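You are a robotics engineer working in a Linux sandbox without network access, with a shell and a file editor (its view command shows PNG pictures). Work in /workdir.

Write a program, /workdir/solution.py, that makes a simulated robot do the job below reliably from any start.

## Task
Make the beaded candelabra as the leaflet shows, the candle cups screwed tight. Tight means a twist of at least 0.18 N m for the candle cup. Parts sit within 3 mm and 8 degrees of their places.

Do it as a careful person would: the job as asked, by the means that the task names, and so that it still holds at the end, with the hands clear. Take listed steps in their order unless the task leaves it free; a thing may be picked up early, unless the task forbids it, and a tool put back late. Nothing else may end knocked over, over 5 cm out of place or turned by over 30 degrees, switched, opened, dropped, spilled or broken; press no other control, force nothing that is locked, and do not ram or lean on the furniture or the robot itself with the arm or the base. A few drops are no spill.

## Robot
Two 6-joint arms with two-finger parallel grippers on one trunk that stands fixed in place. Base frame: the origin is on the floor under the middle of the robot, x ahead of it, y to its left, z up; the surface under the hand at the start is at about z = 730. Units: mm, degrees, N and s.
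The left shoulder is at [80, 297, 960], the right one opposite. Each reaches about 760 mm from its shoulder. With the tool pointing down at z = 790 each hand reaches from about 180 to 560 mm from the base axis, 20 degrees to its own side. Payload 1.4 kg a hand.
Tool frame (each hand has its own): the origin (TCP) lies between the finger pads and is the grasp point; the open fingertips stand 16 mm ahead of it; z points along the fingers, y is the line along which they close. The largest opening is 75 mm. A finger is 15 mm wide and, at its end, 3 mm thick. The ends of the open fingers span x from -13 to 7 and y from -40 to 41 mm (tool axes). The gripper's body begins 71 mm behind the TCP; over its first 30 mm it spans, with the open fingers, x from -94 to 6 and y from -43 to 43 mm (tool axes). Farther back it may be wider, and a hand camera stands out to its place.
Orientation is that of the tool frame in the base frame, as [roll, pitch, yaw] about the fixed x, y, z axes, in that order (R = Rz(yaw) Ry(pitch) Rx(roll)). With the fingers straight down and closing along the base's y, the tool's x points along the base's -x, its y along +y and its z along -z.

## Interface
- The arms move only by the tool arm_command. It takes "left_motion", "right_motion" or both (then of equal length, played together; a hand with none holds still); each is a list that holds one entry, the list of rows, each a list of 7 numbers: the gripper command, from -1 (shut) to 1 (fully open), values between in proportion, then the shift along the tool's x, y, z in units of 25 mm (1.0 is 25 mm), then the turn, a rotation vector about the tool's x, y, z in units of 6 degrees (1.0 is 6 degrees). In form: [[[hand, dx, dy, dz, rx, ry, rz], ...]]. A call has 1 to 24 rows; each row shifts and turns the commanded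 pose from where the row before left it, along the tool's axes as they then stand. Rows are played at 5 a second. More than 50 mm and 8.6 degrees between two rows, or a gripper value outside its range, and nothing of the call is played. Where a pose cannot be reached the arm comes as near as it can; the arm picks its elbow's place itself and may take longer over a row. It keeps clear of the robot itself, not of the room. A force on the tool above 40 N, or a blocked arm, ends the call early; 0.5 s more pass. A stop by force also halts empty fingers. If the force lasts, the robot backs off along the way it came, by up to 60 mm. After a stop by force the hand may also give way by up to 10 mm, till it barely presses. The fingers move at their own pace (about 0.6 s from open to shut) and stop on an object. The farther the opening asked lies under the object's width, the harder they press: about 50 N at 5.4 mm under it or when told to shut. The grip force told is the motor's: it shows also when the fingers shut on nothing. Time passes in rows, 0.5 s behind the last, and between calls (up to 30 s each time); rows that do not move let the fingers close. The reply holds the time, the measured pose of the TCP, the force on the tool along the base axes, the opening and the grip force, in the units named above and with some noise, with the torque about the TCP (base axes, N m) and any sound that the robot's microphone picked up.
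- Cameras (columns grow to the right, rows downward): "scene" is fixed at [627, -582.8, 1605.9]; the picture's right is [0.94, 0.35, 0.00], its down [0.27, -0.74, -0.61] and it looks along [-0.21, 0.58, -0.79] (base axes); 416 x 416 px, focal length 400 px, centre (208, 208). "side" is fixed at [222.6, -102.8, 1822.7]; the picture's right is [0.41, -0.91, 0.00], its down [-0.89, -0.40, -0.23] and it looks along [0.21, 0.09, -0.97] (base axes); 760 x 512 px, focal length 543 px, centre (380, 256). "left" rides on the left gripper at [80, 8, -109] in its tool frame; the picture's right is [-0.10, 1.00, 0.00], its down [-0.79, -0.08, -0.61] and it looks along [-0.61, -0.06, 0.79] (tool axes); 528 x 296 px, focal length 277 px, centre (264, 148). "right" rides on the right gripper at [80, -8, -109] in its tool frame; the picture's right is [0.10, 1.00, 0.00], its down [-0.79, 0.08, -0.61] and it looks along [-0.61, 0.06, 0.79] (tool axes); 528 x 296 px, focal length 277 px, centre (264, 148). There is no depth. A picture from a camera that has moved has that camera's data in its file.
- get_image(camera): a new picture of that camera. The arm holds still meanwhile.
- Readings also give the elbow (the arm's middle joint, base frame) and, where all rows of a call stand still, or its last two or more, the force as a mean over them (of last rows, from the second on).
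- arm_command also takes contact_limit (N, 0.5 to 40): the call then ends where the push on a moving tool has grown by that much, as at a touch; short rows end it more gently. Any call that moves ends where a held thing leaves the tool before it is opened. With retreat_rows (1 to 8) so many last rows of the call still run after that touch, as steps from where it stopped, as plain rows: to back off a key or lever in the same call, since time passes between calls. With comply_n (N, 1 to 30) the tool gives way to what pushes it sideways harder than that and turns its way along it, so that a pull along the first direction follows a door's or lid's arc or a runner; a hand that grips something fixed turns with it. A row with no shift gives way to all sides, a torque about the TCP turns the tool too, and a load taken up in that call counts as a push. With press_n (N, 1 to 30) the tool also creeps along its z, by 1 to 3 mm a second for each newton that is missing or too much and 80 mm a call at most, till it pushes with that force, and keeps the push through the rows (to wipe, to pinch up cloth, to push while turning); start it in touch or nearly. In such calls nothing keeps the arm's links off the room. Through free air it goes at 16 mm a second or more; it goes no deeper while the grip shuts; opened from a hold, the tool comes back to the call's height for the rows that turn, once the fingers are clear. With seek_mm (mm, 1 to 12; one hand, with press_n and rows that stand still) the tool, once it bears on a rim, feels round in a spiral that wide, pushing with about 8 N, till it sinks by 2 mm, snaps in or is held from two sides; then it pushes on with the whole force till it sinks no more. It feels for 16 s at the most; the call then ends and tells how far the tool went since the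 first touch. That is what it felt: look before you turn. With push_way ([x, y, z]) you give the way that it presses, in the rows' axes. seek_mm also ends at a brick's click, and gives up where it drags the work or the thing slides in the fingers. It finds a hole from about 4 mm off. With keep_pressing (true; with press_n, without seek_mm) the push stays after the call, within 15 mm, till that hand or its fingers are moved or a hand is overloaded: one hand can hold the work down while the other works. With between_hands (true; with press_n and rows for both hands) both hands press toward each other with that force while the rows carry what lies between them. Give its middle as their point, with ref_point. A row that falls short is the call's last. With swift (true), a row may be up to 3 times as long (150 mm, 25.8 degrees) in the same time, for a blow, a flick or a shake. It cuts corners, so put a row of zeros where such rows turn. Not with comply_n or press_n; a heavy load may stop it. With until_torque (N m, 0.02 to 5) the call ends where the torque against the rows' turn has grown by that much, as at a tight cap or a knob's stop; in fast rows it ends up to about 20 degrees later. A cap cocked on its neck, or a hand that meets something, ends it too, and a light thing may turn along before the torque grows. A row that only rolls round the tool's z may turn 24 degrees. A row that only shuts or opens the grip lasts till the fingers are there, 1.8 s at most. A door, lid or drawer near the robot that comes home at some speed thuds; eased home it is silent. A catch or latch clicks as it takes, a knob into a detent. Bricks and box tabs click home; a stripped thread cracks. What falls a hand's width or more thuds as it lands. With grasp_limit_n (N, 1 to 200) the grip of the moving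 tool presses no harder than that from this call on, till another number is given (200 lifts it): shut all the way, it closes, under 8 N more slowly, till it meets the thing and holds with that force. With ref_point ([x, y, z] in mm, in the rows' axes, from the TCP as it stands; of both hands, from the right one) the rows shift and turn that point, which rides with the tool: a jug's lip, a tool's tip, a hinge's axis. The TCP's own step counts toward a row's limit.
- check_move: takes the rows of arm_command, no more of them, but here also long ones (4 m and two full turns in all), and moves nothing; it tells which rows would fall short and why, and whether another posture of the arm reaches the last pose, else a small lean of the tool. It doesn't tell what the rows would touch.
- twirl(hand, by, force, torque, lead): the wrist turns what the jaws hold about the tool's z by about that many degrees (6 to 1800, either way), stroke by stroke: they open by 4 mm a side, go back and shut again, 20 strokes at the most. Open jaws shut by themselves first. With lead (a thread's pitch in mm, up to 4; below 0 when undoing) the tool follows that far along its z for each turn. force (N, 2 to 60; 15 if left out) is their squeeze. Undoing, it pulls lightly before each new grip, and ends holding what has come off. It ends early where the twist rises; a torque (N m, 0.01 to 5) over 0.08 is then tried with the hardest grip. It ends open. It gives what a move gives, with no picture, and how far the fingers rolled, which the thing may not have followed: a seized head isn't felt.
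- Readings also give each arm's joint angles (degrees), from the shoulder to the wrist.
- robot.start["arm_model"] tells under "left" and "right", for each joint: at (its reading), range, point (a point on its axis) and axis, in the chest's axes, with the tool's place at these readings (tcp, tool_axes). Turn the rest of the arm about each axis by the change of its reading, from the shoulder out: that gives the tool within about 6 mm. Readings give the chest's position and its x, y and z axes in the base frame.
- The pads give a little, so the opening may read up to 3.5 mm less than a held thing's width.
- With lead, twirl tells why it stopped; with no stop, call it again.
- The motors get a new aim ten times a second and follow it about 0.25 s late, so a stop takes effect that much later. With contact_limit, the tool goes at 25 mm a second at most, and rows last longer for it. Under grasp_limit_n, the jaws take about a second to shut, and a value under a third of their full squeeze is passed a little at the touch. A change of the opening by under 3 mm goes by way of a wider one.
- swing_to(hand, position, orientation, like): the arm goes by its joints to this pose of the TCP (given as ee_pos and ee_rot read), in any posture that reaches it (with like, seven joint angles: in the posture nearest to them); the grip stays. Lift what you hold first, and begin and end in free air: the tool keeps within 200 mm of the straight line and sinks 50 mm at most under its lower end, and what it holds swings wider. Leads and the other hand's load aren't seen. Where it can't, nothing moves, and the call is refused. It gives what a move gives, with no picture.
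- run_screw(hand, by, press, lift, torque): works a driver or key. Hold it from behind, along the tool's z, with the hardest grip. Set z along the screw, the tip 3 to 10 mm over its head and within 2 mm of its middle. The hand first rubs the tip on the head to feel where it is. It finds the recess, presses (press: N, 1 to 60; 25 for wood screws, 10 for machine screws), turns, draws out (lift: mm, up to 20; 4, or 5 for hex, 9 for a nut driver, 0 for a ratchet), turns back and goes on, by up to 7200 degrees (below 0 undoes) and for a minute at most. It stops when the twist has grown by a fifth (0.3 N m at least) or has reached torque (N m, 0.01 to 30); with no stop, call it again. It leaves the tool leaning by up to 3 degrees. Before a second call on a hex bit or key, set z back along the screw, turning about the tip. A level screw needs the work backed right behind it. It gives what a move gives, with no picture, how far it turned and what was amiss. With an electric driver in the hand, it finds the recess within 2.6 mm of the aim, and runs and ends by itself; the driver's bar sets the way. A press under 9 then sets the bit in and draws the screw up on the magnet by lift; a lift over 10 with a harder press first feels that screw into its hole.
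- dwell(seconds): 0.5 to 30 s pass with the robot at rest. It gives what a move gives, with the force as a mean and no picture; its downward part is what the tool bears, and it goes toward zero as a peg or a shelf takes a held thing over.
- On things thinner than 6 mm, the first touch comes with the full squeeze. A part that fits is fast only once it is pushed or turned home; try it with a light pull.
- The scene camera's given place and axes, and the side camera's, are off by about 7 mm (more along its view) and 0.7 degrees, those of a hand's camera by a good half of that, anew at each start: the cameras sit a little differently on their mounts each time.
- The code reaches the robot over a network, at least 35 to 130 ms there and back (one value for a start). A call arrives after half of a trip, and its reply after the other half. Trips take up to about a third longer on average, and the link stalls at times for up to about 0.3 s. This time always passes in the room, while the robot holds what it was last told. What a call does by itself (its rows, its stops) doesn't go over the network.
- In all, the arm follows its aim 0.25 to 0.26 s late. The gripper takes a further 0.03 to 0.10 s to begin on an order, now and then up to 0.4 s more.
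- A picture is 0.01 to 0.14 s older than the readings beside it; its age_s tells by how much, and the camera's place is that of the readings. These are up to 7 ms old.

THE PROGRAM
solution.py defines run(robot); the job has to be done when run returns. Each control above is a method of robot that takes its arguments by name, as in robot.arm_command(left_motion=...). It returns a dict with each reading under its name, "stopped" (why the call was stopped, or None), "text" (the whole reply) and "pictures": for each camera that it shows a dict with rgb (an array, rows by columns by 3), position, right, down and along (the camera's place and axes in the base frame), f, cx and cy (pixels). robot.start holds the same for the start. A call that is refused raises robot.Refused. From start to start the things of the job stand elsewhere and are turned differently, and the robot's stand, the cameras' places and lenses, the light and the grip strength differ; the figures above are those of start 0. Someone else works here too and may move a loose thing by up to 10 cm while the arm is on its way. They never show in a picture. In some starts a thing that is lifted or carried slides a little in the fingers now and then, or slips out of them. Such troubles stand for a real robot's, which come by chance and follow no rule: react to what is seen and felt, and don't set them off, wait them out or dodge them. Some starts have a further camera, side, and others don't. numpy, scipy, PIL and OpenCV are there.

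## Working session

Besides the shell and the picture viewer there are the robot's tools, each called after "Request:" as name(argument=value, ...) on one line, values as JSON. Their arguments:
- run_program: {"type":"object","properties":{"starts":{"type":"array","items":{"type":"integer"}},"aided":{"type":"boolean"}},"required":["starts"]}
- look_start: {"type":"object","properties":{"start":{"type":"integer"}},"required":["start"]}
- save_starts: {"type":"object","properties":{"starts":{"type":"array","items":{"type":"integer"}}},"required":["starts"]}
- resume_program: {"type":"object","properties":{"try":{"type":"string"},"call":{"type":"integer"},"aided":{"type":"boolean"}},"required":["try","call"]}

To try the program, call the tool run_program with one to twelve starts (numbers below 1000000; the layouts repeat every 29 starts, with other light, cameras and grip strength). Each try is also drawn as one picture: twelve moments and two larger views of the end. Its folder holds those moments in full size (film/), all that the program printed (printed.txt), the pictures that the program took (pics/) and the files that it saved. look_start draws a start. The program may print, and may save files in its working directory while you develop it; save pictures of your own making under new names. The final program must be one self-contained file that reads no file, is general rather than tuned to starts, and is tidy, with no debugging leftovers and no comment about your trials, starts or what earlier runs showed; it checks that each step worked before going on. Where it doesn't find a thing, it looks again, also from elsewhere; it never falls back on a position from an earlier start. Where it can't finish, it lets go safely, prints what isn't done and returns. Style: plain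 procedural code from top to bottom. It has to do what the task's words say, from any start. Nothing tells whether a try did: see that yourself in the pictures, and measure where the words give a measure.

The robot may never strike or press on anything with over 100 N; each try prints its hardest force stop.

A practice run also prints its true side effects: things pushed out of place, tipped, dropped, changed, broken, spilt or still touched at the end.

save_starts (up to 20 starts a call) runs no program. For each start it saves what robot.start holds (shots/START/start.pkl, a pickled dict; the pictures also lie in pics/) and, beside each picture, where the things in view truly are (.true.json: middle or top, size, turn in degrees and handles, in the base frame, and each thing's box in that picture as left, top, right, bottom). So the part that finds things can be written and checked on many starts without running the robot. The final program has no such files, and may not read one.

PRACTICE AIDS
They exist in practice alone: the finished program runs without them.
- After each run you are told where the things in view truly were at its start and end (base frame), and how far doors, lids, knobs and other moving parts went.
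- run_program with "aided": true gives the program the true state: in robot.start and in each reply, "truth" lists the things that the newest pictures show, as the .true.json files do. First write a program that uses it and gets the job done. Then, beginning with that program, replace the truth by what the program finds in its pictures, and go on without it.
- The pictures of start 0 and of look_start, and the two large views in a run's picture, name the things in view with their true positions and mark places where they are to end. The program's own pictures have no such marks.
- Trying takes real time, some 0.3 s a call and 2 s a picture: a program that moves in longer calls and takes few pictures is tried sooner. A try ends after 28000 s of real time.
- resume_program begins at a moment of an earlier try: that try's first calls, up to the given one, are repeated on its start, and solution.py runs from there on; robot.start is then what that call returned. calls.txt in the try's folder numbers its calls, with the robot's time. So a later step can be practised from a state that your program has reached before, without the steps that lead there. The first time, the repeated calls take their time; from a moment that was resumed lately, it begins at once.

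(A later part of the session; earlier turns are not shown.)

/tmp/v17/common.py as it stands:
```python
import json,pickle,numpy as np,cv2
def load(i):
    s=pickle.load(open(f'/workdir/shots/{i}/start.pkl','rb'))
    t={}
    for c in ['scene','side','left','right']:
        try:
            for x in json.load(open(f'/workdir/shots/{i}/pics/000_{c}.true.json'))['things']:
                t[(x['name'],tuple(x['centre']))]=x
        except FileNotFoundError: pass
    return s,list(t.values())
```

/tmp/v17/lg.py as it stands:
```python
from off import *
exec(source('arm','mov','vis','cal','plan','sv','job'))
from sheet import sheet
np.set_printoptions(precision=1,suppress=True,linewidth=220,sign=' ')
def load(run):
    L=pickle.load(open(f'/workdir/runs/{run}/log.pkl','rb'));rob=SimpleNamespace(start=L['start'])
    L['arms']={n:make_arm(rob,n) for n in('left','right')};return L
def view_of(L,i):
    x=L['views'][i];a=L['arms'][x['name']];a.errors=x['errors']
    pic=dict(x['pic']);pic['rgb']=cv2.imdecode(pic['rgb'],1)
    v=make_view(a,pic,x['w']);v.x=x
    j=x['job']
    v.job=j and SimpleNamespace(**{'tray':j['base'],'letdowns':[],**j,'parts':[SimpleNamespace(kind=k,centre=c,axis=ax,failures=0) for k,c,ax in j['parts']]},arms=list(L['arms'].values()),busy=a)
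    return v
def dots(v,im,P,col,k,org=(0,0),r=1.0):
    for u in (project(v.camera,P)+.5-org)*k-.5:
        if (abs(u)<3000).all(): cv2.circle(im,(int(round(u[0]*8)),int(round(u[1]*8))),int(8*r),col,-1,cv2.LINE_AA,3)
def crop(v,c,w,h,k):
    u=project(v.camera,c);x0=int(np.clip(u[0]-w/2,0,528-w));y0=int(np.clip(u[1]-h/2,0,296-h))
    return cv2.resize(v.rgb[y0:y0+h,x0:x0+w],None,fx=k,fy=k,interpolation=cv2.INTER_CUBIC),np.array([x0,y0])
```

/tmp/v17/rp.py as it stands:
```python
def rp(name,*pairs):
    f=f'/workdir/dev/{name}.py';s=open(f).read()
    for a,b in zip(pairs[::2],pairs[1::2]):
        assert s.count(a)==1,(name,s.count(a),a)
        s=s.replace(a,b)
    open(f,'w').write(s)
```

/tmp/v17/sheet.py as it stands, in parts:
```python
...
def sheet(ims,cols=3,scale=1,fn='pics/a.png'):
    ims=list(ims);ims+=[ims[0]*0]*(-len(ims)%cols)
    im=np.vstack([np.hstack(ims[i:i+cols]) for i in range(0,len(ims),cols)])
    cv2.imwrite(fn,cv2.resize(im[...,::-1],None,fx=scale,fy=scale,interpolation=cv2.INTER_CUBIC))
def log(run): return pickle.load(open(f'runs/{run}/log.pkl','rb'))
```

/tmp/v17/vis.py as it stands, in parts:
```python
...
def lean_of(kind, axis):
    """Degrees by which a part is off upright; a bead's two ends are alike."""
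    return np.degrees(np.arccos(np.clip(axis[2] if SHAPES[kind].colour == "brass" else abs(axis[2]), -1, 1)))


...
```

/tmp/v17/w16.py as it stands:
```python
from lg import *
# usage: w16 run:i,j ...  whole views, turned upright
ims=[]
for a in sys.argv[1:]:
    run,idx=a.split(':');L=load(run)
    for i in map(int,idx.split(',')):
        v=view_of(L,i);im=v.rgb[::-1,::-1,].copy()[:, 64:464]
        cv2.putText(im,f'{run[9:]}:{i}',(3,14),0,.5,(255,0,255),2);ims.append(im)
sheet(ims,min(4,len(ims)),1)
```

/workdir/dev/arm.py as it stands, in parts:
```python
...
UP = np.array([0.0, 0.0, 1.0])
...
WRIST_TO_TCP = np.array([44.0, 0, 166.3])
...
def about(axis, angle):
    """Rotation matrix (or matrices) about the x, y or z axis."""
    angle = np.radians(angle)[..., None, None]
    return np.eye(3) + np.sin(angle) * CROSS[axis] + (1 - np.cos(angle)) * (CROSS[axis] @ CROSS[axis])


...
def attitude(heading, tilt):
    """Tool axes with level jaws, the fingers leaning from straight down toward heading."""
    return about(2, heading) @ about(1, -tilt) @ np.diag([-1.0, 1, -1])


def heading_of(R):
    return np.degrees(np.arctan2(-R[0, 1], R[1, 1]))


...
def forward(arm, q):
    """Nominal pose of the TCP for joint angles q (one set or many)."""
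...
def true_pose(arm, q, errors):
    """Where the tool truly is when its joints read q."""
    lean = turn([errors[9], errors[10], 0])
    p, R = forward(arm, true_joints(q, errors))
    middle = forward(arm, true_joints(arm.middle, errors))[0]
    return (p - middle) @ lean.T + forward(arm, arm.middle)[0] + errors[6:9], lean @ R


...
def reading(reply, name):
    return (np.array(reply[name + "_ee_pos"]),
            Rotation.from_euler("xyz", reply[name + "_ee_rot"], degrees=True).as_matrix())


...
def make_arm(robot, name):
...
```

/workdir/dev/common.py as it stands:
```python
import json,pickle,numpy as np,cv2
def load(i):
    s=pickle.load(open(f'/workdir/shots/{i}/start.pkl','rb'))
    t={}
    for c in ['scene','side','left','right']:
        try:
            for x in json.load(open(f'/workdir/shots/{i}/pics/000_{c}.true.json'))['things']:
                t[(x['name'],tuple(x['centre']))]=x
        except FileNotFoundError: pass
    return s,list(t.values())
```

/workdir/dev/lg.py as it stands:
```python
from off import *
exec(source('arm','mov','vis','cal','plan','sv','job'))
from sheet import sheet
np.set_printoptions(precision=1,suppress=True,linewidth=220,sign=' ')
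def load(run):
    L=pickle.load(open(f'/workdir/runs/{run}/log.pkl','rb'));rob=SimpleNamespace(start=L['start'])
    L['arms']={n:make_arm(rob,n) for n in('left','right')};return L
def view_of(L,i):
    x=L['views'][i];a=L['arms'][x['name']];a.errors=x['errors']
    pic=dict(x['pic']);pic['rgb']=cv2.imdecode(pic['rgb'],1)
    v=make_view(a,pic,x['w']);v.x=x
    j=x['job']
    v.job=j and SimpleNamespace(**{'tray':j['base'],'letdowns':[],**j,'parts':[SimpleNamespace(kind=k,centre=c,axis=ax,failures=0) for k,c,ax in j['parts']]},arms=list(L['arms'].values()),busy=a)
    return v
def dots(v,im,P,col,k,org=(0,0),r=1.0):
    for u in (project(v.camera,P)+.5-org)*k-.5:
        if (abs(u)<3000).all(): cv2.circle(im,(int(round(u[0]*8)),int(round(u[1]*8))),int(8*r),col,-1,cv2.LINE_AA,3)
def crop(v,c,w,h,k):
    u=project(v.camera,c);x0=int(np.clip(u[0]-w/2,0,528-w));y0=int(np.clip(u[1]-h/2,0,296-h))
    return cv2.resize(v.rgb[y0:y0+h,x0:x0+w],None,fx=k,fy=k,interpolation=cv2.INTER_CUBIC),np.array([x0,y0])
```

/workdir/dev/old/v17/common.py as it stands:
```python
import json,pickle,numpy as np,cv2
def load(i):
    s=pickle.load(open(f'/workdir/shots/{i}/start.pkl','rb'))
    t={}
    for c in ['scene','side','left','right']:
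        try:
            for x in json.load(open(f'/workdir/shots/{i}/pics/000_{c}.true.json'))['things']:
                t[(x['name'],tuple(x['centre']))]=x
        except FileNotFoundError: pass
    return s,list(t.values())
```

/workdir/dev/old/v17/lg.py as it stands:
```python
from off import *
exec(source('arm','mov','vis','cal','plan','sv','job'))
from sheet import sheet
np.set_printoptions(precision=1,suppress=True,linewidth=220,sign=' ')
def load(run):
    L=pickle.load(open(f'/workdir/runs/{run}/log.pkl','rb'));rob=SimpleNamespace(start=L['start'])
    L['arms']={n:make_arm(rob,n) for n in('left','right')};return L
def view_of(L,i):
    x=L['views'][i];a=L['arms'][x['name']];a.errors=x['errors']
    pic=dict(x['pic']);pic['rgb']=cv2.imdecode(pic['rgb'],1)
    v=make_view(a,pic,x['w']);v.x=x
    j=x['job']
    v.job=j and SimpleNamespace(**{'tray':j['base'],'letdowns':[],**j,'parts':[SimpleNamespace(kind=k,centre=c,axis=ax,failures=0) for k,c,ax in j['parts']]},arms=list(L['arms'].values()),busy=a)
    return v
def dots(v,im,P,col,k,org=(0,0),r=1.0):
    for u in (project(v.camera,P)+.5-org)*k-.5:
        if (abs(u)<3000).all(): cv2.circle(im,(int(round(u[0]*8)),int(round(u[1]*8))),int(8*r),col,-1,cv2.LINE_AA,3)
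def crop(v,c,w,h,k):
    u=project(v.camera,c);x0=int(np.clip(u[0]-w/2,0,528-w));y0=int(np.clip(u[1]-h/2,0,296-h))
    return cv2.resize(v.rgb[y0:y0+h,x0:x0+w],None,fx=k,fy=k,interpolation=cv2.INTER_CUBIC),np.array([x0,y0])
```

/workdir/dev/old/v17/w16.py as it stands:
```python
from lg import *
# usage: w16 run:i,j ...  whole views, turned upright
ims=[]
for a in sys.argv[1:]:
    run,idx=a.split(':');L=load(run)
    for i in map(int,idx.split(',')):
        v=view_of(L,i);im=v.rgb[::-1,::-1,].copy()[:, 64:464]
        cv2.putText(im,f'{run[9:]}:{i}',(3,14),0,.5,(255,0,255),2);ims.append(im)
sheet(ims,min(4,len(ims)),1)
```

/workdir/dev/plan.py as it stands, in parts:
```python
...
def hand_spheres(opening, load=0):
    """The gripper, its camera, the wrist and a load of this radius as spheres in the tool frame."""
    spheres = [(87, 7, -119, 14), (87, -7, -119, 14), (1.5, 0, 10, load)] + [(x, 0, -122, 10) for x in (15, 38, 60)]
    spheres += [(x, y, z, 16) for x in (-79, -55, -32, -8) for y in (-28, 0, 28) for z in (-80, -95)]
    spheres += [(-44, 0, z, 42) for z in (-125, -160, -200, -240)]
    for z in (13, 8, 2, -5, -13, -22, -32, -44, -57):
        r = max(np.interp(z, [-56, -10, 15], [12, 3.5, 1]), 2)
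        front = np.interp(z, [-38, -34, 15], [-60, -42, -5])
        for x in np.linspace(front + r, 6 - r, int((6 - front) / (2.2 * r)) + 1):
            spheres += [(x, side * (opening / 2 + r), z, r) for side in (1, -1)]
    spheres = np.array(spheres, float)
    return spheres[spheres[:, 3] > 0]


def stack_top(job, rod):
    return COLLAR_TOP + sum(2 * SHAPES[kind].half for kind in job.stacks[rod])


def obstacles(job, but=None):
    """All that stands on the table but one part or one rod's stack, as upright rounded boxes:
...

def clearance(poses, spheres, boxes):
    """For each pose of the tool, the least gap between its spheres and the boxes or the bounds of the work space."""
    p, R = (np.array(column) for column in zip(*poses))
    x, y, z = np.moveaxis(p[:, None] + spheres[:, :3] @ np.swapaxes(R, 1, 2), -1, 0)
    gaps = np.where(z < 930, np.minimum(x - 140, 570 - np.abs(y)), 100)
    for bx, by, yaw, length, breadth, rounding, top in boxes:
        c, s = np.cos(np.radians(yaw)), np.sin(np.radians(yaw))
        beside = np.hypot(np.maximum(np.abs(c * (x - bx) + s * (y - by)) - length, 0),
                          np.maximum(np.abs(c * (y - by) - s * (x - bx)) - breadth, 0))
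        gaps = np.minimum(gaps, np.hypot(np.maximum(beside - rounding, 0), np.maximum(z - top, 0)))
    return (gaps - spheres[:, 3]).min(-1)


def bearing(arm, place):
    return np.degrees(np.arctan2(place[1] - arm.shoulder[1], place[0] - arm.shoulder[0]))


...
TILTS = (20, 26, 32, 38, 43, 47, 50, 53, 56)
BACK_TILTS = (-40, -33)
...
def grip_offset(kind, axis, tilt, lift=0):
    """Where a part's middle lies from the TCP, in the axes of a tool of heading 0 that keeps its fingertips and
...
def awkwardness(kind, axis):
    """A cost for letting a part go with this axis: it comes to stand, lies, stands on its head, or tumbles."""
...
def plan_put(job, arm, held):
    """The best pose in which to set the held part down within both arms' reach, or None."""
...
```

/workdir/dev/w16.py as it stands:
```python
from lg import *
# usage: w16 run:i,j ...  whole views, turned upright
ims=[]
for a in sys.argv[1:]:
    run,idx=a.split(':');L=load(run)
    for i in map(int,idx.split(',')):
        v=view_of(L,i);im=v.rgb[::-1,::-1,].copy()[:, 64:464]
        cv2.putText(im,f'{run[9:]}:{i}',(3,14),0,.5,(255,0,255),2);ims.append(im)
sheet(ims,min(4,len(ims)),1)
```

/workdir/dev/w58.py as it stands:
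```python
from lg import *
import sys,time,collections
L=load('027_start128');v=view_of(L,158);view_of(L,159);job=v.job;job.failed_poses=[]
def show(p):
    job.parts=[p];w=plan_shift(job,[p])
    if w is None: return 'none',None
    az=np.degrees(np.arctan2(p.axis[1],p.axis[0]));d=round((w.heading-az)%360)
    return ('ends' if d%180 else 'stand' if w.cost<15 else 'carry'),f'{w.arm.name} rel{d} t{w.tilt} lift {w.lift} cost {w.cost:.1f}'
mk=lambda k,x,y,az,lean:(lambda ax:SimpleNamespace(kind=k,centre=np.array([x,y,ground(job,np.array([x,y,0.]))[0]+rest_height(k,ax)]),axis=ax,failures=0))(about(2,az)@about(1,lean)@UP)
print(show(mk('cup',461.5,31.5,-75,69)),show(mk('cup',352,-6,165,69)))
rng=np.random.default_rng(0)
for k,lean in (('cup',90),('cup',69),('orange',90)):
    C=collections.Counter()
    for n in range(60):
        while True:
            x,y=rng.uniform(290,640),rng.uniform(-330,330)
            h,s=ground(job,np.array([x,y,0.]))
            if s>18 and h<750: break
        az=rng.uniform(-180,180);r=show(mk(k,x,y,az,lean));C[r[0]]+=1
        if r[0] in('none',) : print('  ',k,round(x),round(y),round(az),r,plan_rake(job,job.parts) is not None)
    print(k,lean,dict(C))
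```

```bash
cd /workdir; cut -c1-220 runs/028_start128/out.txt | head -70; python3 dev/w16.py 028_start128:0,1,2,3,4,5,6,7
```

```text
   0.0 #0 PLAN cup () right [ 463.2   28.7  752.1] h30 t38 lift 0 cost 16.1 onto None
1135.2 #4  look v0 0.89 moved [-2.1  3.5  1. ] axis [ 0.2 -0.9  0.4] 
1135.2 #4  take None []
1135.2 #4 PLAN cup () right [ 461.1   32.3  753. ] h15 t38 lift 0 cost 16.2 onto None
1137.2 #6  look v1 0.92 moved [ 0.4  0.5 -0.5] axis [ 0.2 -0.9  0.4] 
1141.2 #9  close v2 True [ 0.2 -0.8  1.9]  elbow 93
1145.9 #12  take [ 3.8 -0.   8.1] w 34.9 [(35.5, 6.8), (34.9, 51.8)]
1145.9 #13  held v3 0.88 [ 6.2 -0.8  5.6] lean [ 15.1 -54.9] 
1145.9 #13 PUT (array([ 349.9,    0.8,  751.6]), -14, array([-0.3, -1. ,  0.1]))
1149.3 #16  held v4 0.92 [ 6.4 -0.8  5. ] lean [-14.6 -55. ] 
1155.7 #20 PLAN cup () left [352.9  -0.7 743.3] h-15 t38 lift 0 cost 16.0 onto None
1162.1 #23  look v5 0.82 moved [ 3.  -0.3  2. ] axis [-0.3 -1.   0. ] 
1166.0 #26  close v6 True [ 1.   0.8 -0.2]  elbow 120
1170.5 #29  take [ 1.6  0.   6.6] w 35.2 [(35.8, 7.8), (35.2, 53.9)]
1170.5 #30  held v7 0.91 [ 1.9  0.4  5.1] lean [-15.  -55.3] 
1170.5 #30 PUT (array([ 347.8,    1.7,  747.7]), -46, array([-0.7, -0.7, -0. ]))
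1172.8 #32  held v8 0.92 [ 1.5  0.1  7.7] lean [-40.9 -40.2] 
1179.2 #36 PLAN cup () left [353.8  -2.9 743. ] h-46 t38 lift 0 cost 15.3 onto None
1180.4 #38  look v9 0.71 moved [ 3.3  5.7  0.4] axis [-0.8 -0.5  0.4] 
1180.4 #38  take None []
1180.4 #38 PLAN cup () left [ 357.1    2.8  743.4] h-60 t38 lift 0 cost 17.3 onto None
1182.7 #40  look v10 0.70 moved [-1.   1.   0.2] axis [-0.7 -0.7  0.4] 
1186.7 #43  close v11 True [-0.7 -0.8  1.7]  elbow 124
1191.1 #46  take [ 4.3 -0.   7.7] w 39.0 [(40.0, 9.9), (39.0, 52.0)]
1191.1 #47  held v12 0.78 [  2.7   0.4  11.9] lean [-33.  -45.5] 
1191.1 #47 PUT (array([ 349.3,    1.4,  755.3]), -76, array([-0.8, -0.6,  0.1]))
1193.0 #49  held v13 0.88 [  2.8   0.5  11.3] lean [-43.6 -37. ] 
1199.5 #53 ---- natural
1199.5 #53 PLAN cup (0,) None
1199.5 #53 PLAN cup () right [ 350.2    1.1  743.2] h40 t43 lift 0 cost 1.1 onto None
1206.6 #56  look v14 0.90 moved [-2.8  5.1  1.4] axis [-0.7 -0.7  0.4] 
1210.6 #59  close v15 True [ 0.3  1.3  0.5]  elbow 133
1214.9 #62  take [ 0.6 -0.  11.7] w 25.9 [(26.6, 9.1), (25.9, 53.6)]
1214.9 #63  held v16 1.02 [  1.7   0.8  11.3] lean [-37.5 -37.7] 
1214.9 #63 PUT (array([337.3,  -2.3, 757.5]), -12, array([ 0.1, -0.1,  1. ]))
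1219.7 #65 TEXT ['the right forearm leant on something, up to 5 N']
1219.7 #66  held v17 1.07 [  2.    0.8  10.5] lean [ 7.3 -4.8] 
1221.6 #67 TEXT ['the right forearm leant on something, up to 11 N']
1223.4 #68 TEXT ['the right forearm leant on something, up to 5 N']
1223.4 #68   stop sink<put_down stopped in row 6 (right hand): the force on the tool changed by as much as was asked; the comma p [336.2  -3.6 762.8] F [4.2, 2.0, 0.0] w 25.9
1224.6 #69 TEXT ['the right forearm leant on something, up to 5 N']
1225.8 #70 TEXT ['the right forearm leant on something, up to 5 N', 'heard: thud']
1225.8 #70 PLAN cup (0,) right [329.1  -1.3 748. ] h48 t38 lift 0 cost 0.2 onto 49
1230.4 #73  look v18 1.05 moved [-3.8  1.4 -1.3] axis [ 0.  0.  1.] 
1234.5 #76  close v19 True [ 0.1  0.8  1.7]  elbow 132
1239.2 #79  take [  6.1   0.   11.3] w 26.2 [(26.9, 9.7), (26.2, 52.1)]
1244.4 #83  held v20 1.08 [  5.9   0.2  11.2] lean [ 0.1  0.4] 
1244.4 #83  rod 0.37 [ 0.3 -0.5 -0.9] hl [-0.2 -0.6 -0.9]
1244.4 #83  base v20 x1 0.43 [513.6  49.1 -11.2] [-17.5   2.5 -11.5]
1244.4 #83  rod 0.41 [ 0.3  0.5  0.6] hl [ 0.6  0.1  0.6]
1251.7 #87  FEEL cup True [  0.1   0.4 -10.3] F [1.8, 0.7, 1.2]
1254.1 #88  stroke t38 to 1 at 1 [ 0.1 -1.7  0.8] F [2.2, 0.9, 0.3] M [-0.04, 0.03, 0.02] 26.2
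1259.9 #93  base v21 x1 0.32 [513.6  49.1 -11.2] [-17.5   2.5 -11.5]
1259.9 #93  seen v21 0.04 None 
1261.4 #95  base v22 x1 0.45 [ 530.6   47.6    0.8] [-0.5  1.   0.5]
1261.4 #95  seen v22 0.12 None 
1263.3 #97  base v23 x1 0.46 [ 530.6   47.6    0.8] [-0.5  1.   0.5]
1263.3 #97  seen v23 0.19 None 
1265.8 #99  base v24 x1 0.44 [ 530.6   47.6    0.8] [-0.5  1.   0.5]
1265.8 #99  seen v24 0.23 None 
1275.6 #106 SEARCHED [ 530.6   47.6  739. ] {} [('cup', array([ 576.4,   51.6,  768. ]), array([-0.7,  0.7,  0.4]), 0.72)]
1275.6 #106 PLAN cup (0,) None
1275.6 #106 PLAN 1 () None
1275.6 #106 RAKE None
1286.0 #113 SEARCHED [ 530.6   47.6  739. ] {} [('cup', array([ 611.9,   38.7,  753.2]), array([-0.9,  0. ,  0.4]), 0.88)]
1286.0 #113 PLAN cup (0,) None
1286.0 #113 PLAN 1 () None
1286.0 #113 RAKE None
1297.2 #120 SEARCHED [ 530.6   47.6  739. ] {} [('cup', array([ 612. ,   33. ,  752.2]), array([-0.5, -0.8,  0.4]), 0.71)]
1297.2 #120 PLAN cup (0,) NoneTraceback (most recent call last):
  File "/workdir/dev/w16.py", line 5, in <module>
    run,idx=a.split(':');L=load(run)
                           ~~~~^^^^^
  File "/workdir/dev/lg.py", line 7, in load
    L['arms']={n:make_arm(rob,n) for n in('left','right')};return L
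                 ~~~~~~~~^^^^^^^
  File "<string>", line 143, in make_arm
KeyError: 'left'
```

View /workdir/runs/028_start128/film.png

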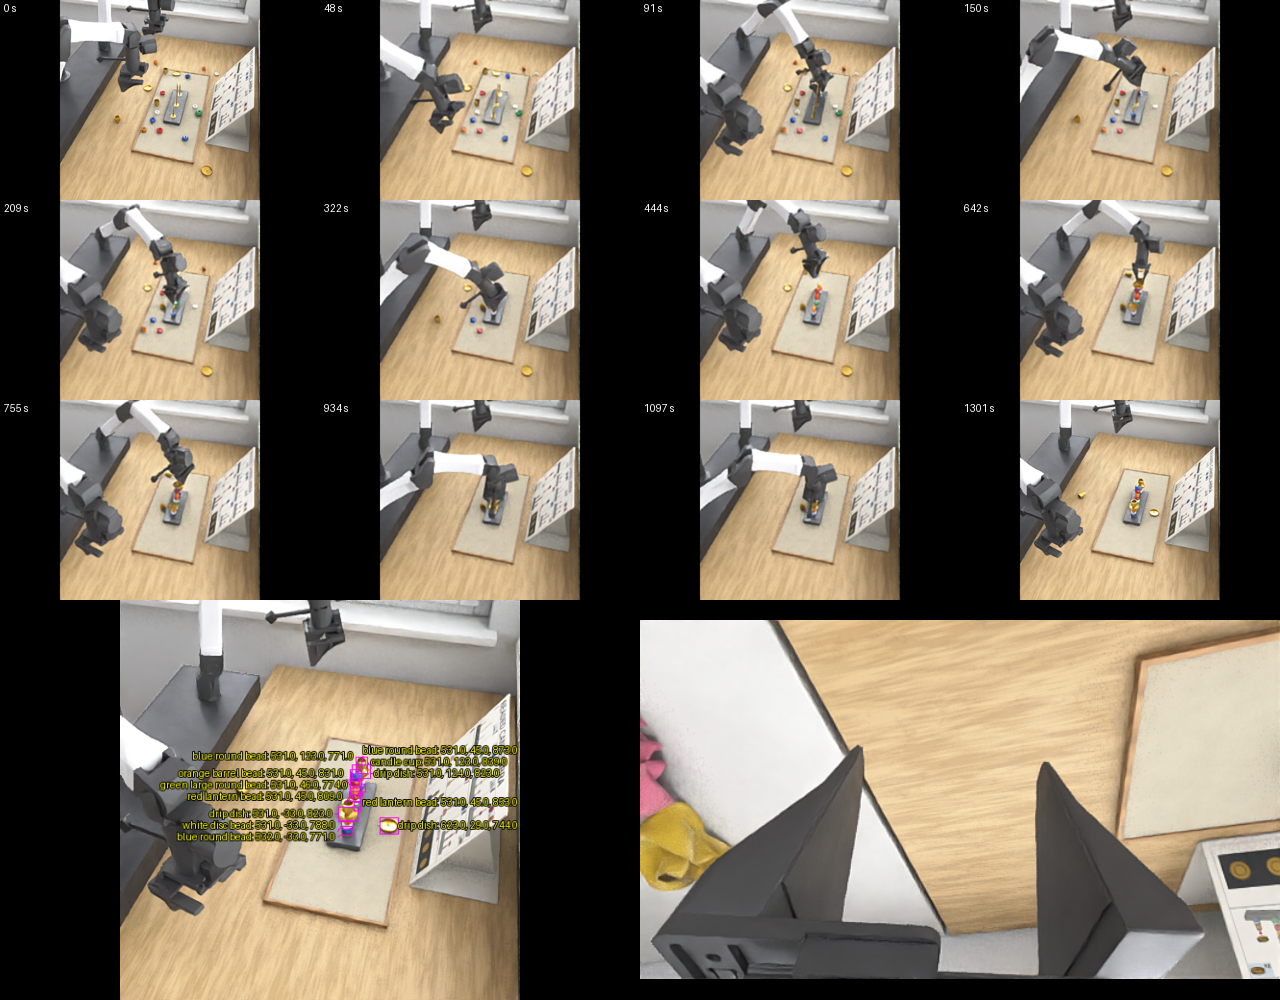

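```bash
cd /workdir; grep -H "TEXT" runs/0[12]*_start*/out.txt | grep -i "leant\|ram\|touch" | cut -c1-170 | tail -40; cat > dev/w59.py <<'E'
from lg import *
import sys
L0=load('027_start128');L=pickle.load(open('/workdir/runs/028_start128/log.pkl','rb'))
for x in L['views']: L0['arms'][x['name']].errors=x['errors']
for c in L['calls']:
    if 1213<c['t']<1231:
        a=L0['arms'][c['name']];p,R=true_pose(a,c['q'],a.errors);w=p-R@WRIST_TO_TCP
        n=about(2,bearing(a,w))[:,1];d=R[:,2]-R[:,2]@n*n;j4=w-74*d/np.linalg.norm(d)
        print(c['t'],c['who'],'q',c['q'],'p',p,'w',w,'j4',j4,'model',p+R@[-44,0,-240],'to mid rod',np.hypot(*(j4[:2]-[531,46])).round(),c['F'])
E
python3 dev/w59.py; ls runs/028_start128/film
```

```text
runs/028_start128/out.txt:1219.7 #65 TEXT ['the right forearm leant on something, up to 5 N']
runs/028_start128/out.txt:1221.6 #67 TEXT ['the right forearm leant on something, up to 11 N']
runs/028_start128/out.txt:1223.4 #68 TEXT ['the right forearm leant on something, up to 5 N']
runs/028_start128/out.txt:1224.6 #69 TEXT ['the right forearm leant on something, up to 5 N']
runs/028_start128/out.txt:1225.8 #70 TEXT ['the right forearm leant on something, up to 5 N', 'heard: thud']
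1213.7 shut_jaws<take q [ 48.7  32.5 133.2 -29.5  -5.3  11.2] p [ 340.     2.3  753.9] w [277.  -50.7 905. ] j4 [243.9 -88.8 959.1] model [238.2 -83.3 958.5] to mid rod 317.0 [-0.3, -0.8, 1.1]
1214.9 withdraw<take q [ 49.   22.2 136.2 -21.8  -5.4  11.3] p [327.8  -8.1 791.3] w [265.6 -60.6 942.9] j4 [232.9 -98.7 997.3] model [227.1 -93.  996.7] to mid rod 331.0 [1.4, 1.2, -1.1]
1216.7 travel<put_down q [ 48.7  10.7 126.4  -0.2  -5.3  11.2] p [ 337.4    2.6  872.3] w [ 275.5  -49.6 1024.1] j4 [ 242.9  -87.5 1078.6] model [ 237.1  -81.9 1078.1] to mid rod 318.0 [1.0, 1.5, -2.2]
1219.7 travel<put_down q [ 34.9  66.6  55.3  81.9  24.6  45.8] p [322.   -0.2 800.5] w [446.5 -25.9 916.3] j4 [470.9  -8.6 984. ] model [485.7 -33.8 978.3] to mid rod 81.0 [-5.9, -2.7, 1.9]
1221.6 put_down<fit_part q [ 33.6  74.2  48.6  81.7  24.3  44.9] p [335.8  -3.4 764.7] w [460.9 -29.8 879.7] j4 [486.4 -12.5 947. ] model [500.4 -37.8 941.4] to mid rod 74.0 [-0.4, 0.5, -0.5]
1223.4 sink<put_down q [ 33.5  74.5  48.5  81.6  24.4  44.8] p [336.2  -3.6 762.8] w [461.4 -30.3 877.6] j4 [487.  -13.1 944.9] model [501.  -38.6 939.3] to mid rod 74.0 [4.2, 2.0, 0.0]
1224.6 open_jaws<let_go q [ 33.5  74.5  48.5  81.6  24.4  44.7] p [336.   -3.8 762.7] w [461.2 -30.3 877.5] j4 [486.9 -13.1 944.8] model [500.9 -38.5 939.2] to mid rod 74.0 [-2.6, -0.8, 0.4]
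1225.8 withdraw<let_go q [ 34.8  66.6  55.4  82.1  24.9  45.8] p [321.6  -0.6 800.7] w [446.8 -27.  915.7] j4 [471.5  -9.5 983.2] model [486.3 -35.2 977.3] to mid rod 81.0 [3.2, 1.6, -0.7]
1229.2 travel<take q [  47.4    9.9  123.4    8.1    1.     4.4] p [327.5  -3.8 876.8] w [ 281.9  -54.  1034.9] j4 [ 251.3  -87.9 1093.2] model [ 251.3  -87.6 1093. ] to mid rod 310.0 [2.0, 1.3, 0.9]
1230.4 travel<take q [ 47.5  19.4 133.6 -11.8   0.8   4.5] p [319.8 -13.3 801. ] w [273.5 -63.7 958.8] j4 [ 242.7  -97.8 1016.9] model [ 242.6  -97.4 1016.6] to mid rod 322.0 [-0.8, -0.3, 1.9]
00_0s.png
01_48s.png
02_91s.png
03_150s.png
04_209s.png
05_322s.png
06_444s.png
07_642s.png
08_755s.png
09_934s.png
10_1097s.png
11_1301s.png
```

```bash
cd /workdir; cat > dev/w60.py <<'E'
from lg import *
import common,sys
ims=[]
for s in map(int,sys.argv[1:]):
    st=common.load(s)[0];rob=SimpleNamespace(start=st)
    for cam in ('scene',):
        pic=st['pictures'][cam];k=5
        pr=lambda P:(lambda l:l[...,:2]/l[...,2:]*pic['f']+[pic['cx'],pic['cy']])((np.array(P)-pic['position'])@np.array([pic['right'],pic['down'],pic['along']]).T)
        a=make_arm(rob,'right');p,R=reading(st,'right');w=p-R@WRIST_TO_TCP
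        n=about(2,bearing(a,w))[:,1];d=R[:,2]-R[:,2]@n*n;d/=np.linalg.norm(d);out=np.cross(d,n)
        u=pr(w);x0,y0=int(np.clip(u[0]-55,0,306)),int(np.clip(u[1]-55,0,306))
        im=cv2.resize(pic['rgb'][y0:y0+110,x0:x0+110],None,fx=k,fy=k,interpolation=cv2.INTER_CUBIC)
        im=np.clip(255*(im/255.)**0.6,0,255).astype(np.uint8)
        for P,col in [(p,(0,255,0)),(w,(255,0,0)),(w-74*d,(0,0,255))]+[(w+t*out,(255,255,0)) for t in (25,50,75,100)]:
            cv2.circle(im,tuple(np.round((pr(P)-[x0,y0])*k).astype(int).tolist()),3,col,-1)
        print(s,out,np.linalg.norm(w-pic['position'])/pic['f']/k,'mm/px');ims.append(im)
sheet(ims,3,1)
E
python3 dev/w60.py 0 1 2 3 4 5
```

```text
0 [ 0.9 -0.4  0. ] 0.29223690744392183 mm/px
1 [ 0.9  0.3  0. ] 0.3604225213204475 mm/px
2 [ 0.9  0.3  0. ] 0.43489736050542155 mm/px
3 [ 0.9 -0.5  0. ] 0.23554743386480767 mm/px
4 [ 0.9  0.4 -0. ] 0.4088212395703513 mm/px
5 [ 0.8 -0.5  0. ] 0.4557161475130897 mm/px
```

View /workdir/pics/a.png

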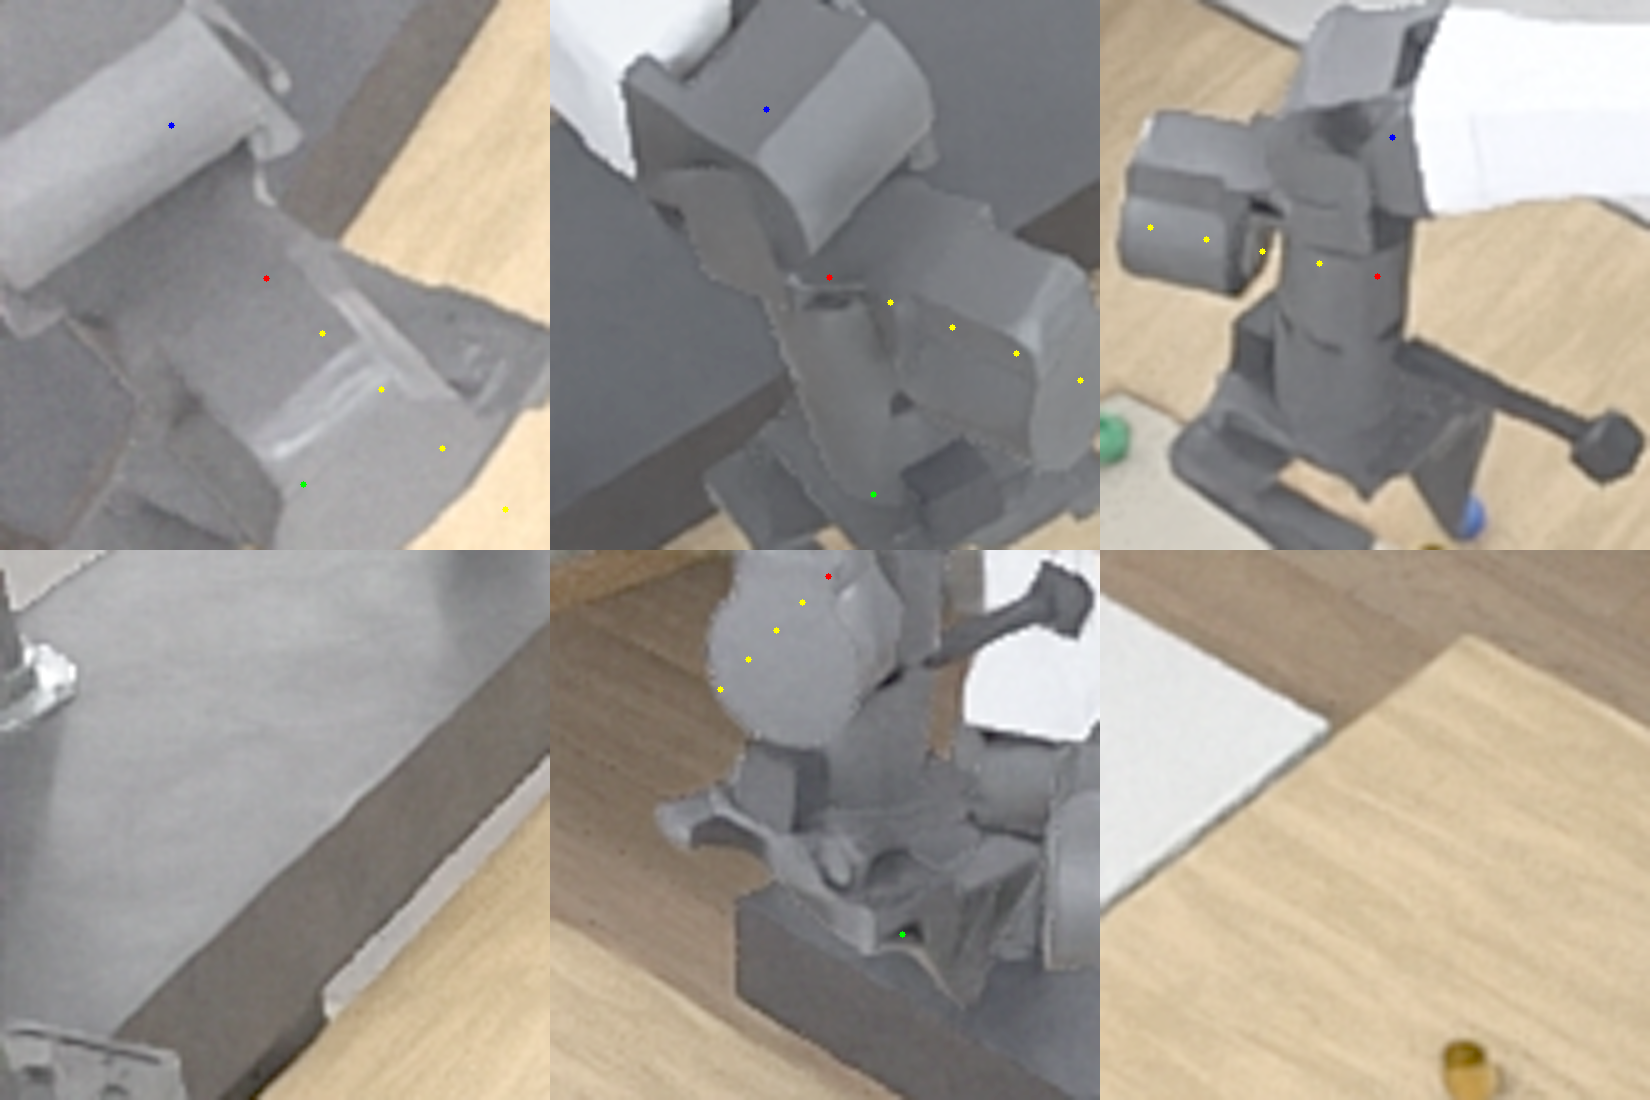

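```bash
cd /workdir/dev; python3 - <<'E'
from rp import rp
import re
rp('plan','''    """The gripper, its camera, the wrist and a load of this radius as spheres in the tool frame."""''',
'''    """The gripper, its camera and a load of this radius as spheres in the tool frame."""''',
'''for z in (-125, -160, -200, -240)]''','''for z in (-125, -160)]''',
'''def stack_top(job, rod):''','''def wrist_spheres(arm, p, R):
    """The middles of spheres round the wrist's motors, for many poses of the tool; one motor sticks out forward."""
    middle = p - R @ WRIST_TO_TCP
    hinge = np.cross(UP, middle - arm.shoulder)
    forth = np.cross(R[:, :, 2], hinge)
    forth, back = (way / np.linalg.norm(way, axis=1, keepdims=True) for way in (forth, np.cross(forth, hinge)))
    return np.stack([middle + 40 * forth, middle + 75 * forth, middle + 37 * back, middle + 74 * back], 1)


def stack_top(job, rod):''',
'''def clearance(poses, spheres, boxes):
    """For each pose of the tool, the least gap between its spheres and the boxes or the bounds of the work space."""
    p, R = (np.array(column) for column in zip(*poses))
    x, y, z = np.moveaxis(p[:, None] + spheres[:, :3] @ np.swapaxes(R, 1, 2), -1, 0)
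''','''def clearance(arm, poses, spheres, boxes):
    """For each pose, the least gap from the tool's spheres and the wrist to the boxes or the work space's bounds."""
    p, R = (np.array(column) for column in zip(*poses))
    middles = np.hstack([p[:, None] + spheres[:, :3] @ np.swapaxes(R, 1, 2), wrist_spheres(arm, p, R)])
    x, y, z = np.moveaxis(middles, -1, 0)
''',
'return (gaps - spheres[:, 3]).min(-1)','return (gaps - np.append(spheres[:, 3], [42] * 4)).min(-1)')
for n in('plan','job'):
    f=f'{n}.py';s=open(f).read()
    s=re.sub(r'(?<!def )clearance\(','clearance(arm, ',s);open(f,'w').write(s)
E
grep -n "clearance(" plan.py job.py sv.py; awk 'length>120{print FILENAME": "FNR}' plan.py job.py cal.py arm.py; cat t4.py; cat > w61.py <<'E'
from lg import *
import collections
L=load('027_start128');v=view_of(L,158);view_of(L,159);job=v.job;job.failed_poses=[]
L2=pickle.load(open('/workdir/runs/028_start128/log.pkl','rb'))
for c in L2['calls']:
    if 1216<c['t']<1226:
        a=L['arms'][c['name']];p,R=true_pose(a,c['q'],a.errors);job.parts=[]
        print(c['t'],clearance(a,[(p,R)],hand_spheres(30),obstacles(job)),wrist_spheres(a,p[None],R[None])[0].tolist().__repr__()[:0],wrist_spheres(a,p[None],R[None])[0][[1,3]].ravel())
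for by in (-100,-50,0,46,100):
  job.base=job.tray=np.array([531,by,0.])
  for lean in (90,69):
    for tilt in (26,32,38,43,47,50,53,56,-33,-40):
        for a in job.arms[:1]:
            ax=(about(2,180 if tilt>0 else 0)@about(1,lean)@UP);off=grip_offset('cup',ax,tilt)
            if off is None: continue
            R=attitude(0,tilt);h=SimpleNamespace(kind='cup',centre=off@R,axis=ax@R,tilt=tilt)
            if min(awkwardness('cup',attitude(0,o)@h.axis) for o in TILTS[:-2]+BACK_TILTS)>5: continue
            r=plan_put(job,a,h)
            print(by,lean,tilt,a.name,r and (r[0],round(heading_of(r[1])),round(lean_of('cup',r[1]@h.axis))))
E
cd ..; time python3 dev/w61.py
```

```text
plan.py:58:def clearance(arm, poses, spheres, boxes):
plan.py:93:        gaps = np.minimum(clearance(arm, zip(p, R), spheres, boxes), p[:, 2] - TABLE - 15)
plan.py:186:    gaps = np.minimum(clearance(arm, [way.pose for way in ways], spheres, boxes),
plan.py:187:                      clearance(arm, [hover_pose(*way.pose) for way in ways], spheres, boxes))
plan.py:218:            cost = effort(job, poses[0], tilt, swerve, clearance(arm, poses, spheres, boxes).min() + 2)
plan.py:300:            gap = clearance(arm, poses, spheres, boxes).min() if reachable(arm, poses, 22) else 0
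plan.py:338:        if reachable(arm, poses) and clearance(arm, poses, spheres, boxes[boxes[:, -1] > floor + 1]).min() > 6:
job.py:207:    gaps = clearance(arm, [(p - depth * UP, R) for depth in depths], hand_spheres(jaw_gap(held.kind)),
job.py:229:            if not reachable(arm, poses, STEADY_ELBOW) or clearance(arm, poses, spheres, boxes).min() < 4:
job.py:345:            if not reachable(arm, [pose]) or clearance(arm, [pose], hand_spheres(width(arm)), obstacles(job)) < 8:
from off import *
exec(source('arm','mov','vis','cal','plan','sv','job'))
np.set_printoptions(precision=0,suppress=True,linewidth=200)
from multiprocessing import Pool
B=pickle.load(open('dev/bases.pkl','rb'))
def one(s):
    st,T=common.load(s);rob=SimpleNamespace(start=st);A=[make_arm(rob,n) for n in('left','right')]
    base=np.array([*B[s],0.]);P=[(NAME[x['name'][:4]],np.array(x['centre'])) for x in T]
    job=SimpleNamespace(arms=A,busy=None,failed_poses=[],base=base,tray=base,leaflet=np.array([165,-150,130]),stacks={r:[] for r in ROD_TIP},parts=[SimpleNamespace(kind=k,centre=c,axis=UP,failures=0) for k,c in P])
    if s in S009: job.leaflet=pickle.load(open(f'runs/009_start{s}/cal.pkl','rb'))[3]
    o=[];t=time.time()
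    for part in [p for p in job.parts if hemmed_in(job,p)]:
        w=plan_shift(job,[part]);o.append(f'HEMMED {part.kind} {off_base(base,part.centre)} {w and (w.tilt,w.lift,round(w.cost))}')
        if w:
            job.parts=[p for p in job.parts if p is not w.part];p,R=w.pose;held=SimpleNamespace(kind=part.kind,centre=(w.part.centre-p)@R,axis=UP@R,tilt=w.tilt)
            p,R=plan_put(job,w.arm,held);w.part.centre=p+R@held.centre;job.parts.append(w.part)
    for kind,rod in STEPS[:15+sum(p.kind=='cup' for p in job.parts)]:
        for n in range(3):
            w=plan_take(job,kind,rod)
            if w is None: o.append(f'NONE {kind} {[off_base(base,p.centre) for p in job.parts if p.kind==kind]}');break
            job.parts=[p for p in job.parts if p is not w.part];job.busy=w.arm
            if w.onto:
                if w.cost>4 or w.lift: o.append(f"{kind}{w.tilt}^{w.lift}/{w.cost:.0f}{off_base(base,w.part.centre)}")
                break
            p,R=w.pose;held=SimpleNamespace(kind=kind,centre=(w.part.centre-p)@R,axis=UP@R,tilt=w.tilt);o.append(f'[shift {kind} t{w.tilt}^{w.lift} {w.cost:.0f} {off_base(base,w.part.centre)}]')
            p,R=plan_put(job,w.arm,held);w.part.centre=p+R@held.centre;job.parts.append(w.part)
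        job.stacks[rod].append(kind)
    return f'{s} {B[s]} {time.time()-t:.0f}s '+' '.join(o)
for r in Pool(2).map(one,range(29)): print(r)
1216.7 [ 58.]  [ 311.6   -7.7 1074.8  242.9  -87.5 1078.6]
1219.7 [-18.6]  [502.5  13.8 886.  470.9  -8.6 984. ]
1221.6 [-24.5]  [517.4   8.3 848.5 486.4 -12.5 947. ]
1223.4 [-25.3]  [518.    7.7 846.4 487.  -13.1 944.9]
1224.6 [-25.3]  [517.8   7.7 846.2 486.9 -13.1 944.8]
1225.8 [-17.7]  [502.7  12.5 885.  471.5  -9.5 983.2]
-100 90 43 left (array([ 308.7,   45.3,  759.1]), -105, 7)
-100 90 47 left (array([ 308.6,   44.8,  758.7]), -105, 3)
-100 90 50 left (array([ 308.5,   44.5,  758.4]), -105, 0)
-100 90 53 left (array([308.4,  -4.4, 759.5]), -110, 4)
-100 90 56 left (array([307.1,  -7.8, 763.6]), -110, 1)
-100 90 -33 left (array([ 347.5,    2.6,  760.3]), -46, 7)
-100 90 -40 left (array([ 346.8,    3.3,  759.8]), -46, 0)
-100 69 26 left (array([ 308.6,   44.8,  758.7]), -105, 3)
-100 69 32 left (array([308.4,  -4.4, 759.5]), -110, 4)
-100 69 38 left (array([308.2,  -5. , 759.3]), -110, 2)
-100 69 43 left (array([308. ,  -5.4, 759.8]), -110, 7)
-100 69 -33 left (array([ 347.7,    2.4,  760.7]), -46, 2)
-100 69 -40 left (array([ 349. ,    1. ,  761.3]), -46, 3)
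-50 90 43 left (array([ 308.7,   45.3,  759.1]), -105, 7)
-50 90 47 left (array([ 308.6,   44.8,  758.7]), -105, 3)
-50 90 50 left (array([ 308.5,   44.5,  758.4]), -105, 0)
-50 90 53 left (array([308.4,  -4.4, 759.5]), -110, 4)
-50 90 56 left (array([307.1,  -7.8, 763.6]), -110, 1)
-50 90 -33 left (array([ 347.5,    2.6,  760.3]), -46, 7)
-50 90 -40 left (array([ 346.8,    3.3,  759.8]), -46, 0)
-50 69 26 left (array([ 308.6,   44.8,  758.7]), -105, 3)
-50 69 32 left (array([308.4,  -4.4, 759.5]), -110, 4)
-50 69 38 left (array([308.2,  -5. , 759.3]), -110, 2)
-50 69 43 left (array([308. ,  -5.4, 759.8]), -110, 7)
-50 69 -33 left (array([ 347.7,    2.4,  760.7]), -46, 2)
-50 69 -40 left (array([ 349. ,    1. ,  761.3]), -46, 3)
0 90 43 left (array([ 308.7,   45.3,  759.1]), -105, 7)
0 90 47 left (array([ 308.6,   44.8,  758.7]), -105, 3)
0 90 50 left (array([ 308.5,   44.5,  758.4]), -105, 0)
0 90 53 left (array([308.4,  -4.4, 759.5]), -110, 4)
0 90 56 left (array([307.1,  -7.8, 763.6]), -110, 1)
0 90 -33 left (array([ 347.5,    2.6,  760.3]), -46, 7)
0 90 -40 left (array([ 346.8,    3.3,  759.8]), -46, 0)
0 69 26 left (array([ 308.6,   44.8,  758.7]), -105, 3)
0 69 32 left (array([308.4,  -4.4, 759.5]), -110, 4)
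0 69 38 left (array([308.2,  -5. , 759.3]), -110, 2)
0 69 43 left (array([308. ,  -5.4, 759.8]), -110, 7)
0 69 -33 left (array([ 347.7,    2.4,  760.7]), -46, 2)
0 69 -40 left (array([ 349. ,    1. ,  761.3]), -46, 3)
46 90 43 left (array([ 308.7,   45.3,  759.1]), -105, 7)
46 90 47 left (array([ 308.6,   44.8,  758.7]), -105, 3)
46 90 50 left (array([ 308.5,   44.5,  758.4]), -105, 0)
46 90 53 left (array([308.4,  -4.4, 759.5]), -110, 4)
46 90 56 left (array([307.1,  -7.8, 763.6]), -110, 1)
46 90 -33 left (array([ 347.5,    2.6,  760.3]), -46, 7)
46 90 -40 left (array([ 346.8,    3.3,  759.8]), -46, 0)
46 69 26 left (array([ 308.6,   44.8,  758.7]), -105, 3)
46 69 32 left (array([308.4,  -4.4, 759.5]), -110, 4)
46 69 38 left (array([308.2,  -5. , 759.3]), -110, 2)
46 69 43 left (array([308. ,  -5.4, 759.8]), -110, 7)
46 69 -33 left (array([ 347.7,    2.4,  760.7]), -46, 2)
46 69 -40 left (array([ 349. ,    1. ,  761.3]), -46, 3)
100 90 43 left (array([ 308.7,   45.3,  759.1]), -105, 7)
100 90 47 left (array([ 308.6,   44.8,  758.7]), -105, 3)
100 90 50 left (array([ 308.5,   44.5,  758.4]), -105, 0)
100 90 53 left (array([308.4,  -4.4, 759.5]), -110, 4)
100 90 56 left (array([307.1,  -7.8, 763.6]), -110, 1)
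100 90 -33 left (array([ 347.5,    2.6,  760.3]), -46, 7)
100 90 -40 left (array([ 346.8,    3.3,  759.8]), -46, 0)
100 69 26 left (array([ 308.6,   44.8,  758.7]), -105, 3)
100 69 32 left (array([308.4,  -4.4, 759.5]), -110, 4)
100 69 38 left (array([308.2,  -5. , 759.3]), -110, 2)
100 69 43 left (array([308. ,  -5.4, 759.8]), -110, 7)
100 69 -33 left (array([ 347.7,    2.4,  760.7]), -46, 2)
100 69 -40 left (array([ 349. ,    1. ,  761.3]), -46, 3)
real	0m18.535s
user	0m18.594s
sys	0m0.076s
```

```bash
cd /workdir; time python3 dev/t4.py | cut -c1-330; python3 dev/w58.py; python3 dev/mk.py dbg xs x8
```

```text
0 (np.float64(532.0), np.float64(44.0)) 9s dish43^0/5[100.  15. 744.]
1 (np.float64(531.0), np.float64(-56.0)) 10s red43^0/6[115.  46. 749.] blue38^0/5[-149.  236.  743.]
2 (np.float64(531.0), np.float64(-55.0)) 9s 
3 (np.float64(532.0), np.float64(45.0)) 9s HEMMED orange [ 262. -244.  742.] None NONE orange [array([ 262., -244.,  742.])]
4 (530, -55) 9s 
5 (np.float64(531.0), np.float64(-55.0)) 9s HEMMED white [212. 265. 736.] (53, 0, 5)
6 (np.float64(532.0), np.float64(46.0)) 11s HEMMED dish [222. 252. 735.] (50, 0, 9) [shift cup t43^0 1 [117. -81. 757.]]
7 (np.float64(531.0), np.float64(-56.0)) 10s green32^0/4[  22. -319.  743.]
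8 (530, -55) 9s dish50^0/4[ 89.  76. 744.]
9 (np.float64(531.0), np.float64(44.0)) 11s [shift cup t32^0 0 [  86. -111.  757.]]
10 (530, -5) 8s 
11 (np.float64(531.0), np.float64(45.0)) 11s dish47^0/5[209. 248. 735.] [shift cup t32^0 0 [  77. -178.  757.]]
12 (np.float64(530.0), np.float64(47.0)) 8s green38^0/8[115. -23. 752.]
13 (np.float64(531.0), np.float64(47.0)) 11s [shift cup t43^0 1 [115. -68. 757.]]
14 (np.float64(532.0), np.float64(-54.0)) 9s 
15 (np.float64(531.0), np.float64(96.0)) 12s green43^0/8[  58. -317.  746.] [shift cup t53^0 4 [ 195. -248.  748.]]
16 (np.float64(531.0), np.float64(44.0)) 13s HEMMED blue [112. -10. 749.] (38, 2, 3) HEMMED orange [234. 258. 742.] (53, 8, 16) white47^0/4[ 207. -291.  736.] [shift cup t32^0 0 [  45. -342.  748.]]
17 (np.float64(580.0), np.float64(-4.0)) 8s HEMMED cup [ 96. -37. 757.] (47, 0, 1) orange43^0/4[-150.  -28.  742.]
18 (np.float64(532.0), np.float64(45.0)) 8s 
19 (np.float64(530.0), np.float64(95.0)) 11s blue32^0/4[ 95. -33. 749.] [shift cup t32^0 0 [ -39. -358.  748.]]
20 (np.float64(531.0), np.float64(-55.0)) 9s red38^0/5[-149.   23.  740.]
21 (np.float64(581.0), np.float64(-4.0)) 9s HEMMED blue [106. -28. 749.] (53, 2, 8) HEMMED green [ 110. -318.  743.] (38, 8, 8) white47^0/6[ 87.  28. 745.]
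22 (np.float64(531.0), np.float64(94.0)) 9s blue38^0/6[ 72. -20. 749.]
23 (530, -55) 10s blue32^0/5[  36. -319.  740.]
24 (np.float64(532.0), np.float64(46.0)) 10s [shift cup t47^0 1 [ 190. -275.  748.]]
25 (530, 45) 8s white38^0/5[114. -23. 745.]
26 (np.float64(582.0), np.float64(146.0)) 7s red53^0/4[  78. -183.  749.]
27 (np.float64(531.0), np.float64(-4.0)) 9s blue38^0/5[-103. -279.  749.]
28 (530, -5) 10s red43^0/4[107.  -4. 749.]
('stand', 'right rel180 t26 lift 0 cost 7.0') ('stand', 'left rel180 t38 lift 0 cost 1.1')
   cup 628 41 -87 ('none', None) False
cup 90 {'stand': 31, 'ends': 11, 'carry': 17, 'none': 1}
   cup 592 133 -74 ('none', None) False
   cup 604 55 -166 ('none', None) False
   cup 592 43 -6 ('none', None) False
   cup 526 -91 -61 ('none', None) False
   cup 601 87 -52 ('none', None) False
cup 69 {'stand': 36, 'carry': 11, 'none': 5, 'ends': 8}
   orange 615 -18 142 ('none', None) False
orange 90 {'stand': 54, 'ends': 5, 'none': 1}
2003 lines
real	2m31.147s
user	4m35.366s
sys	0m0.129s
```

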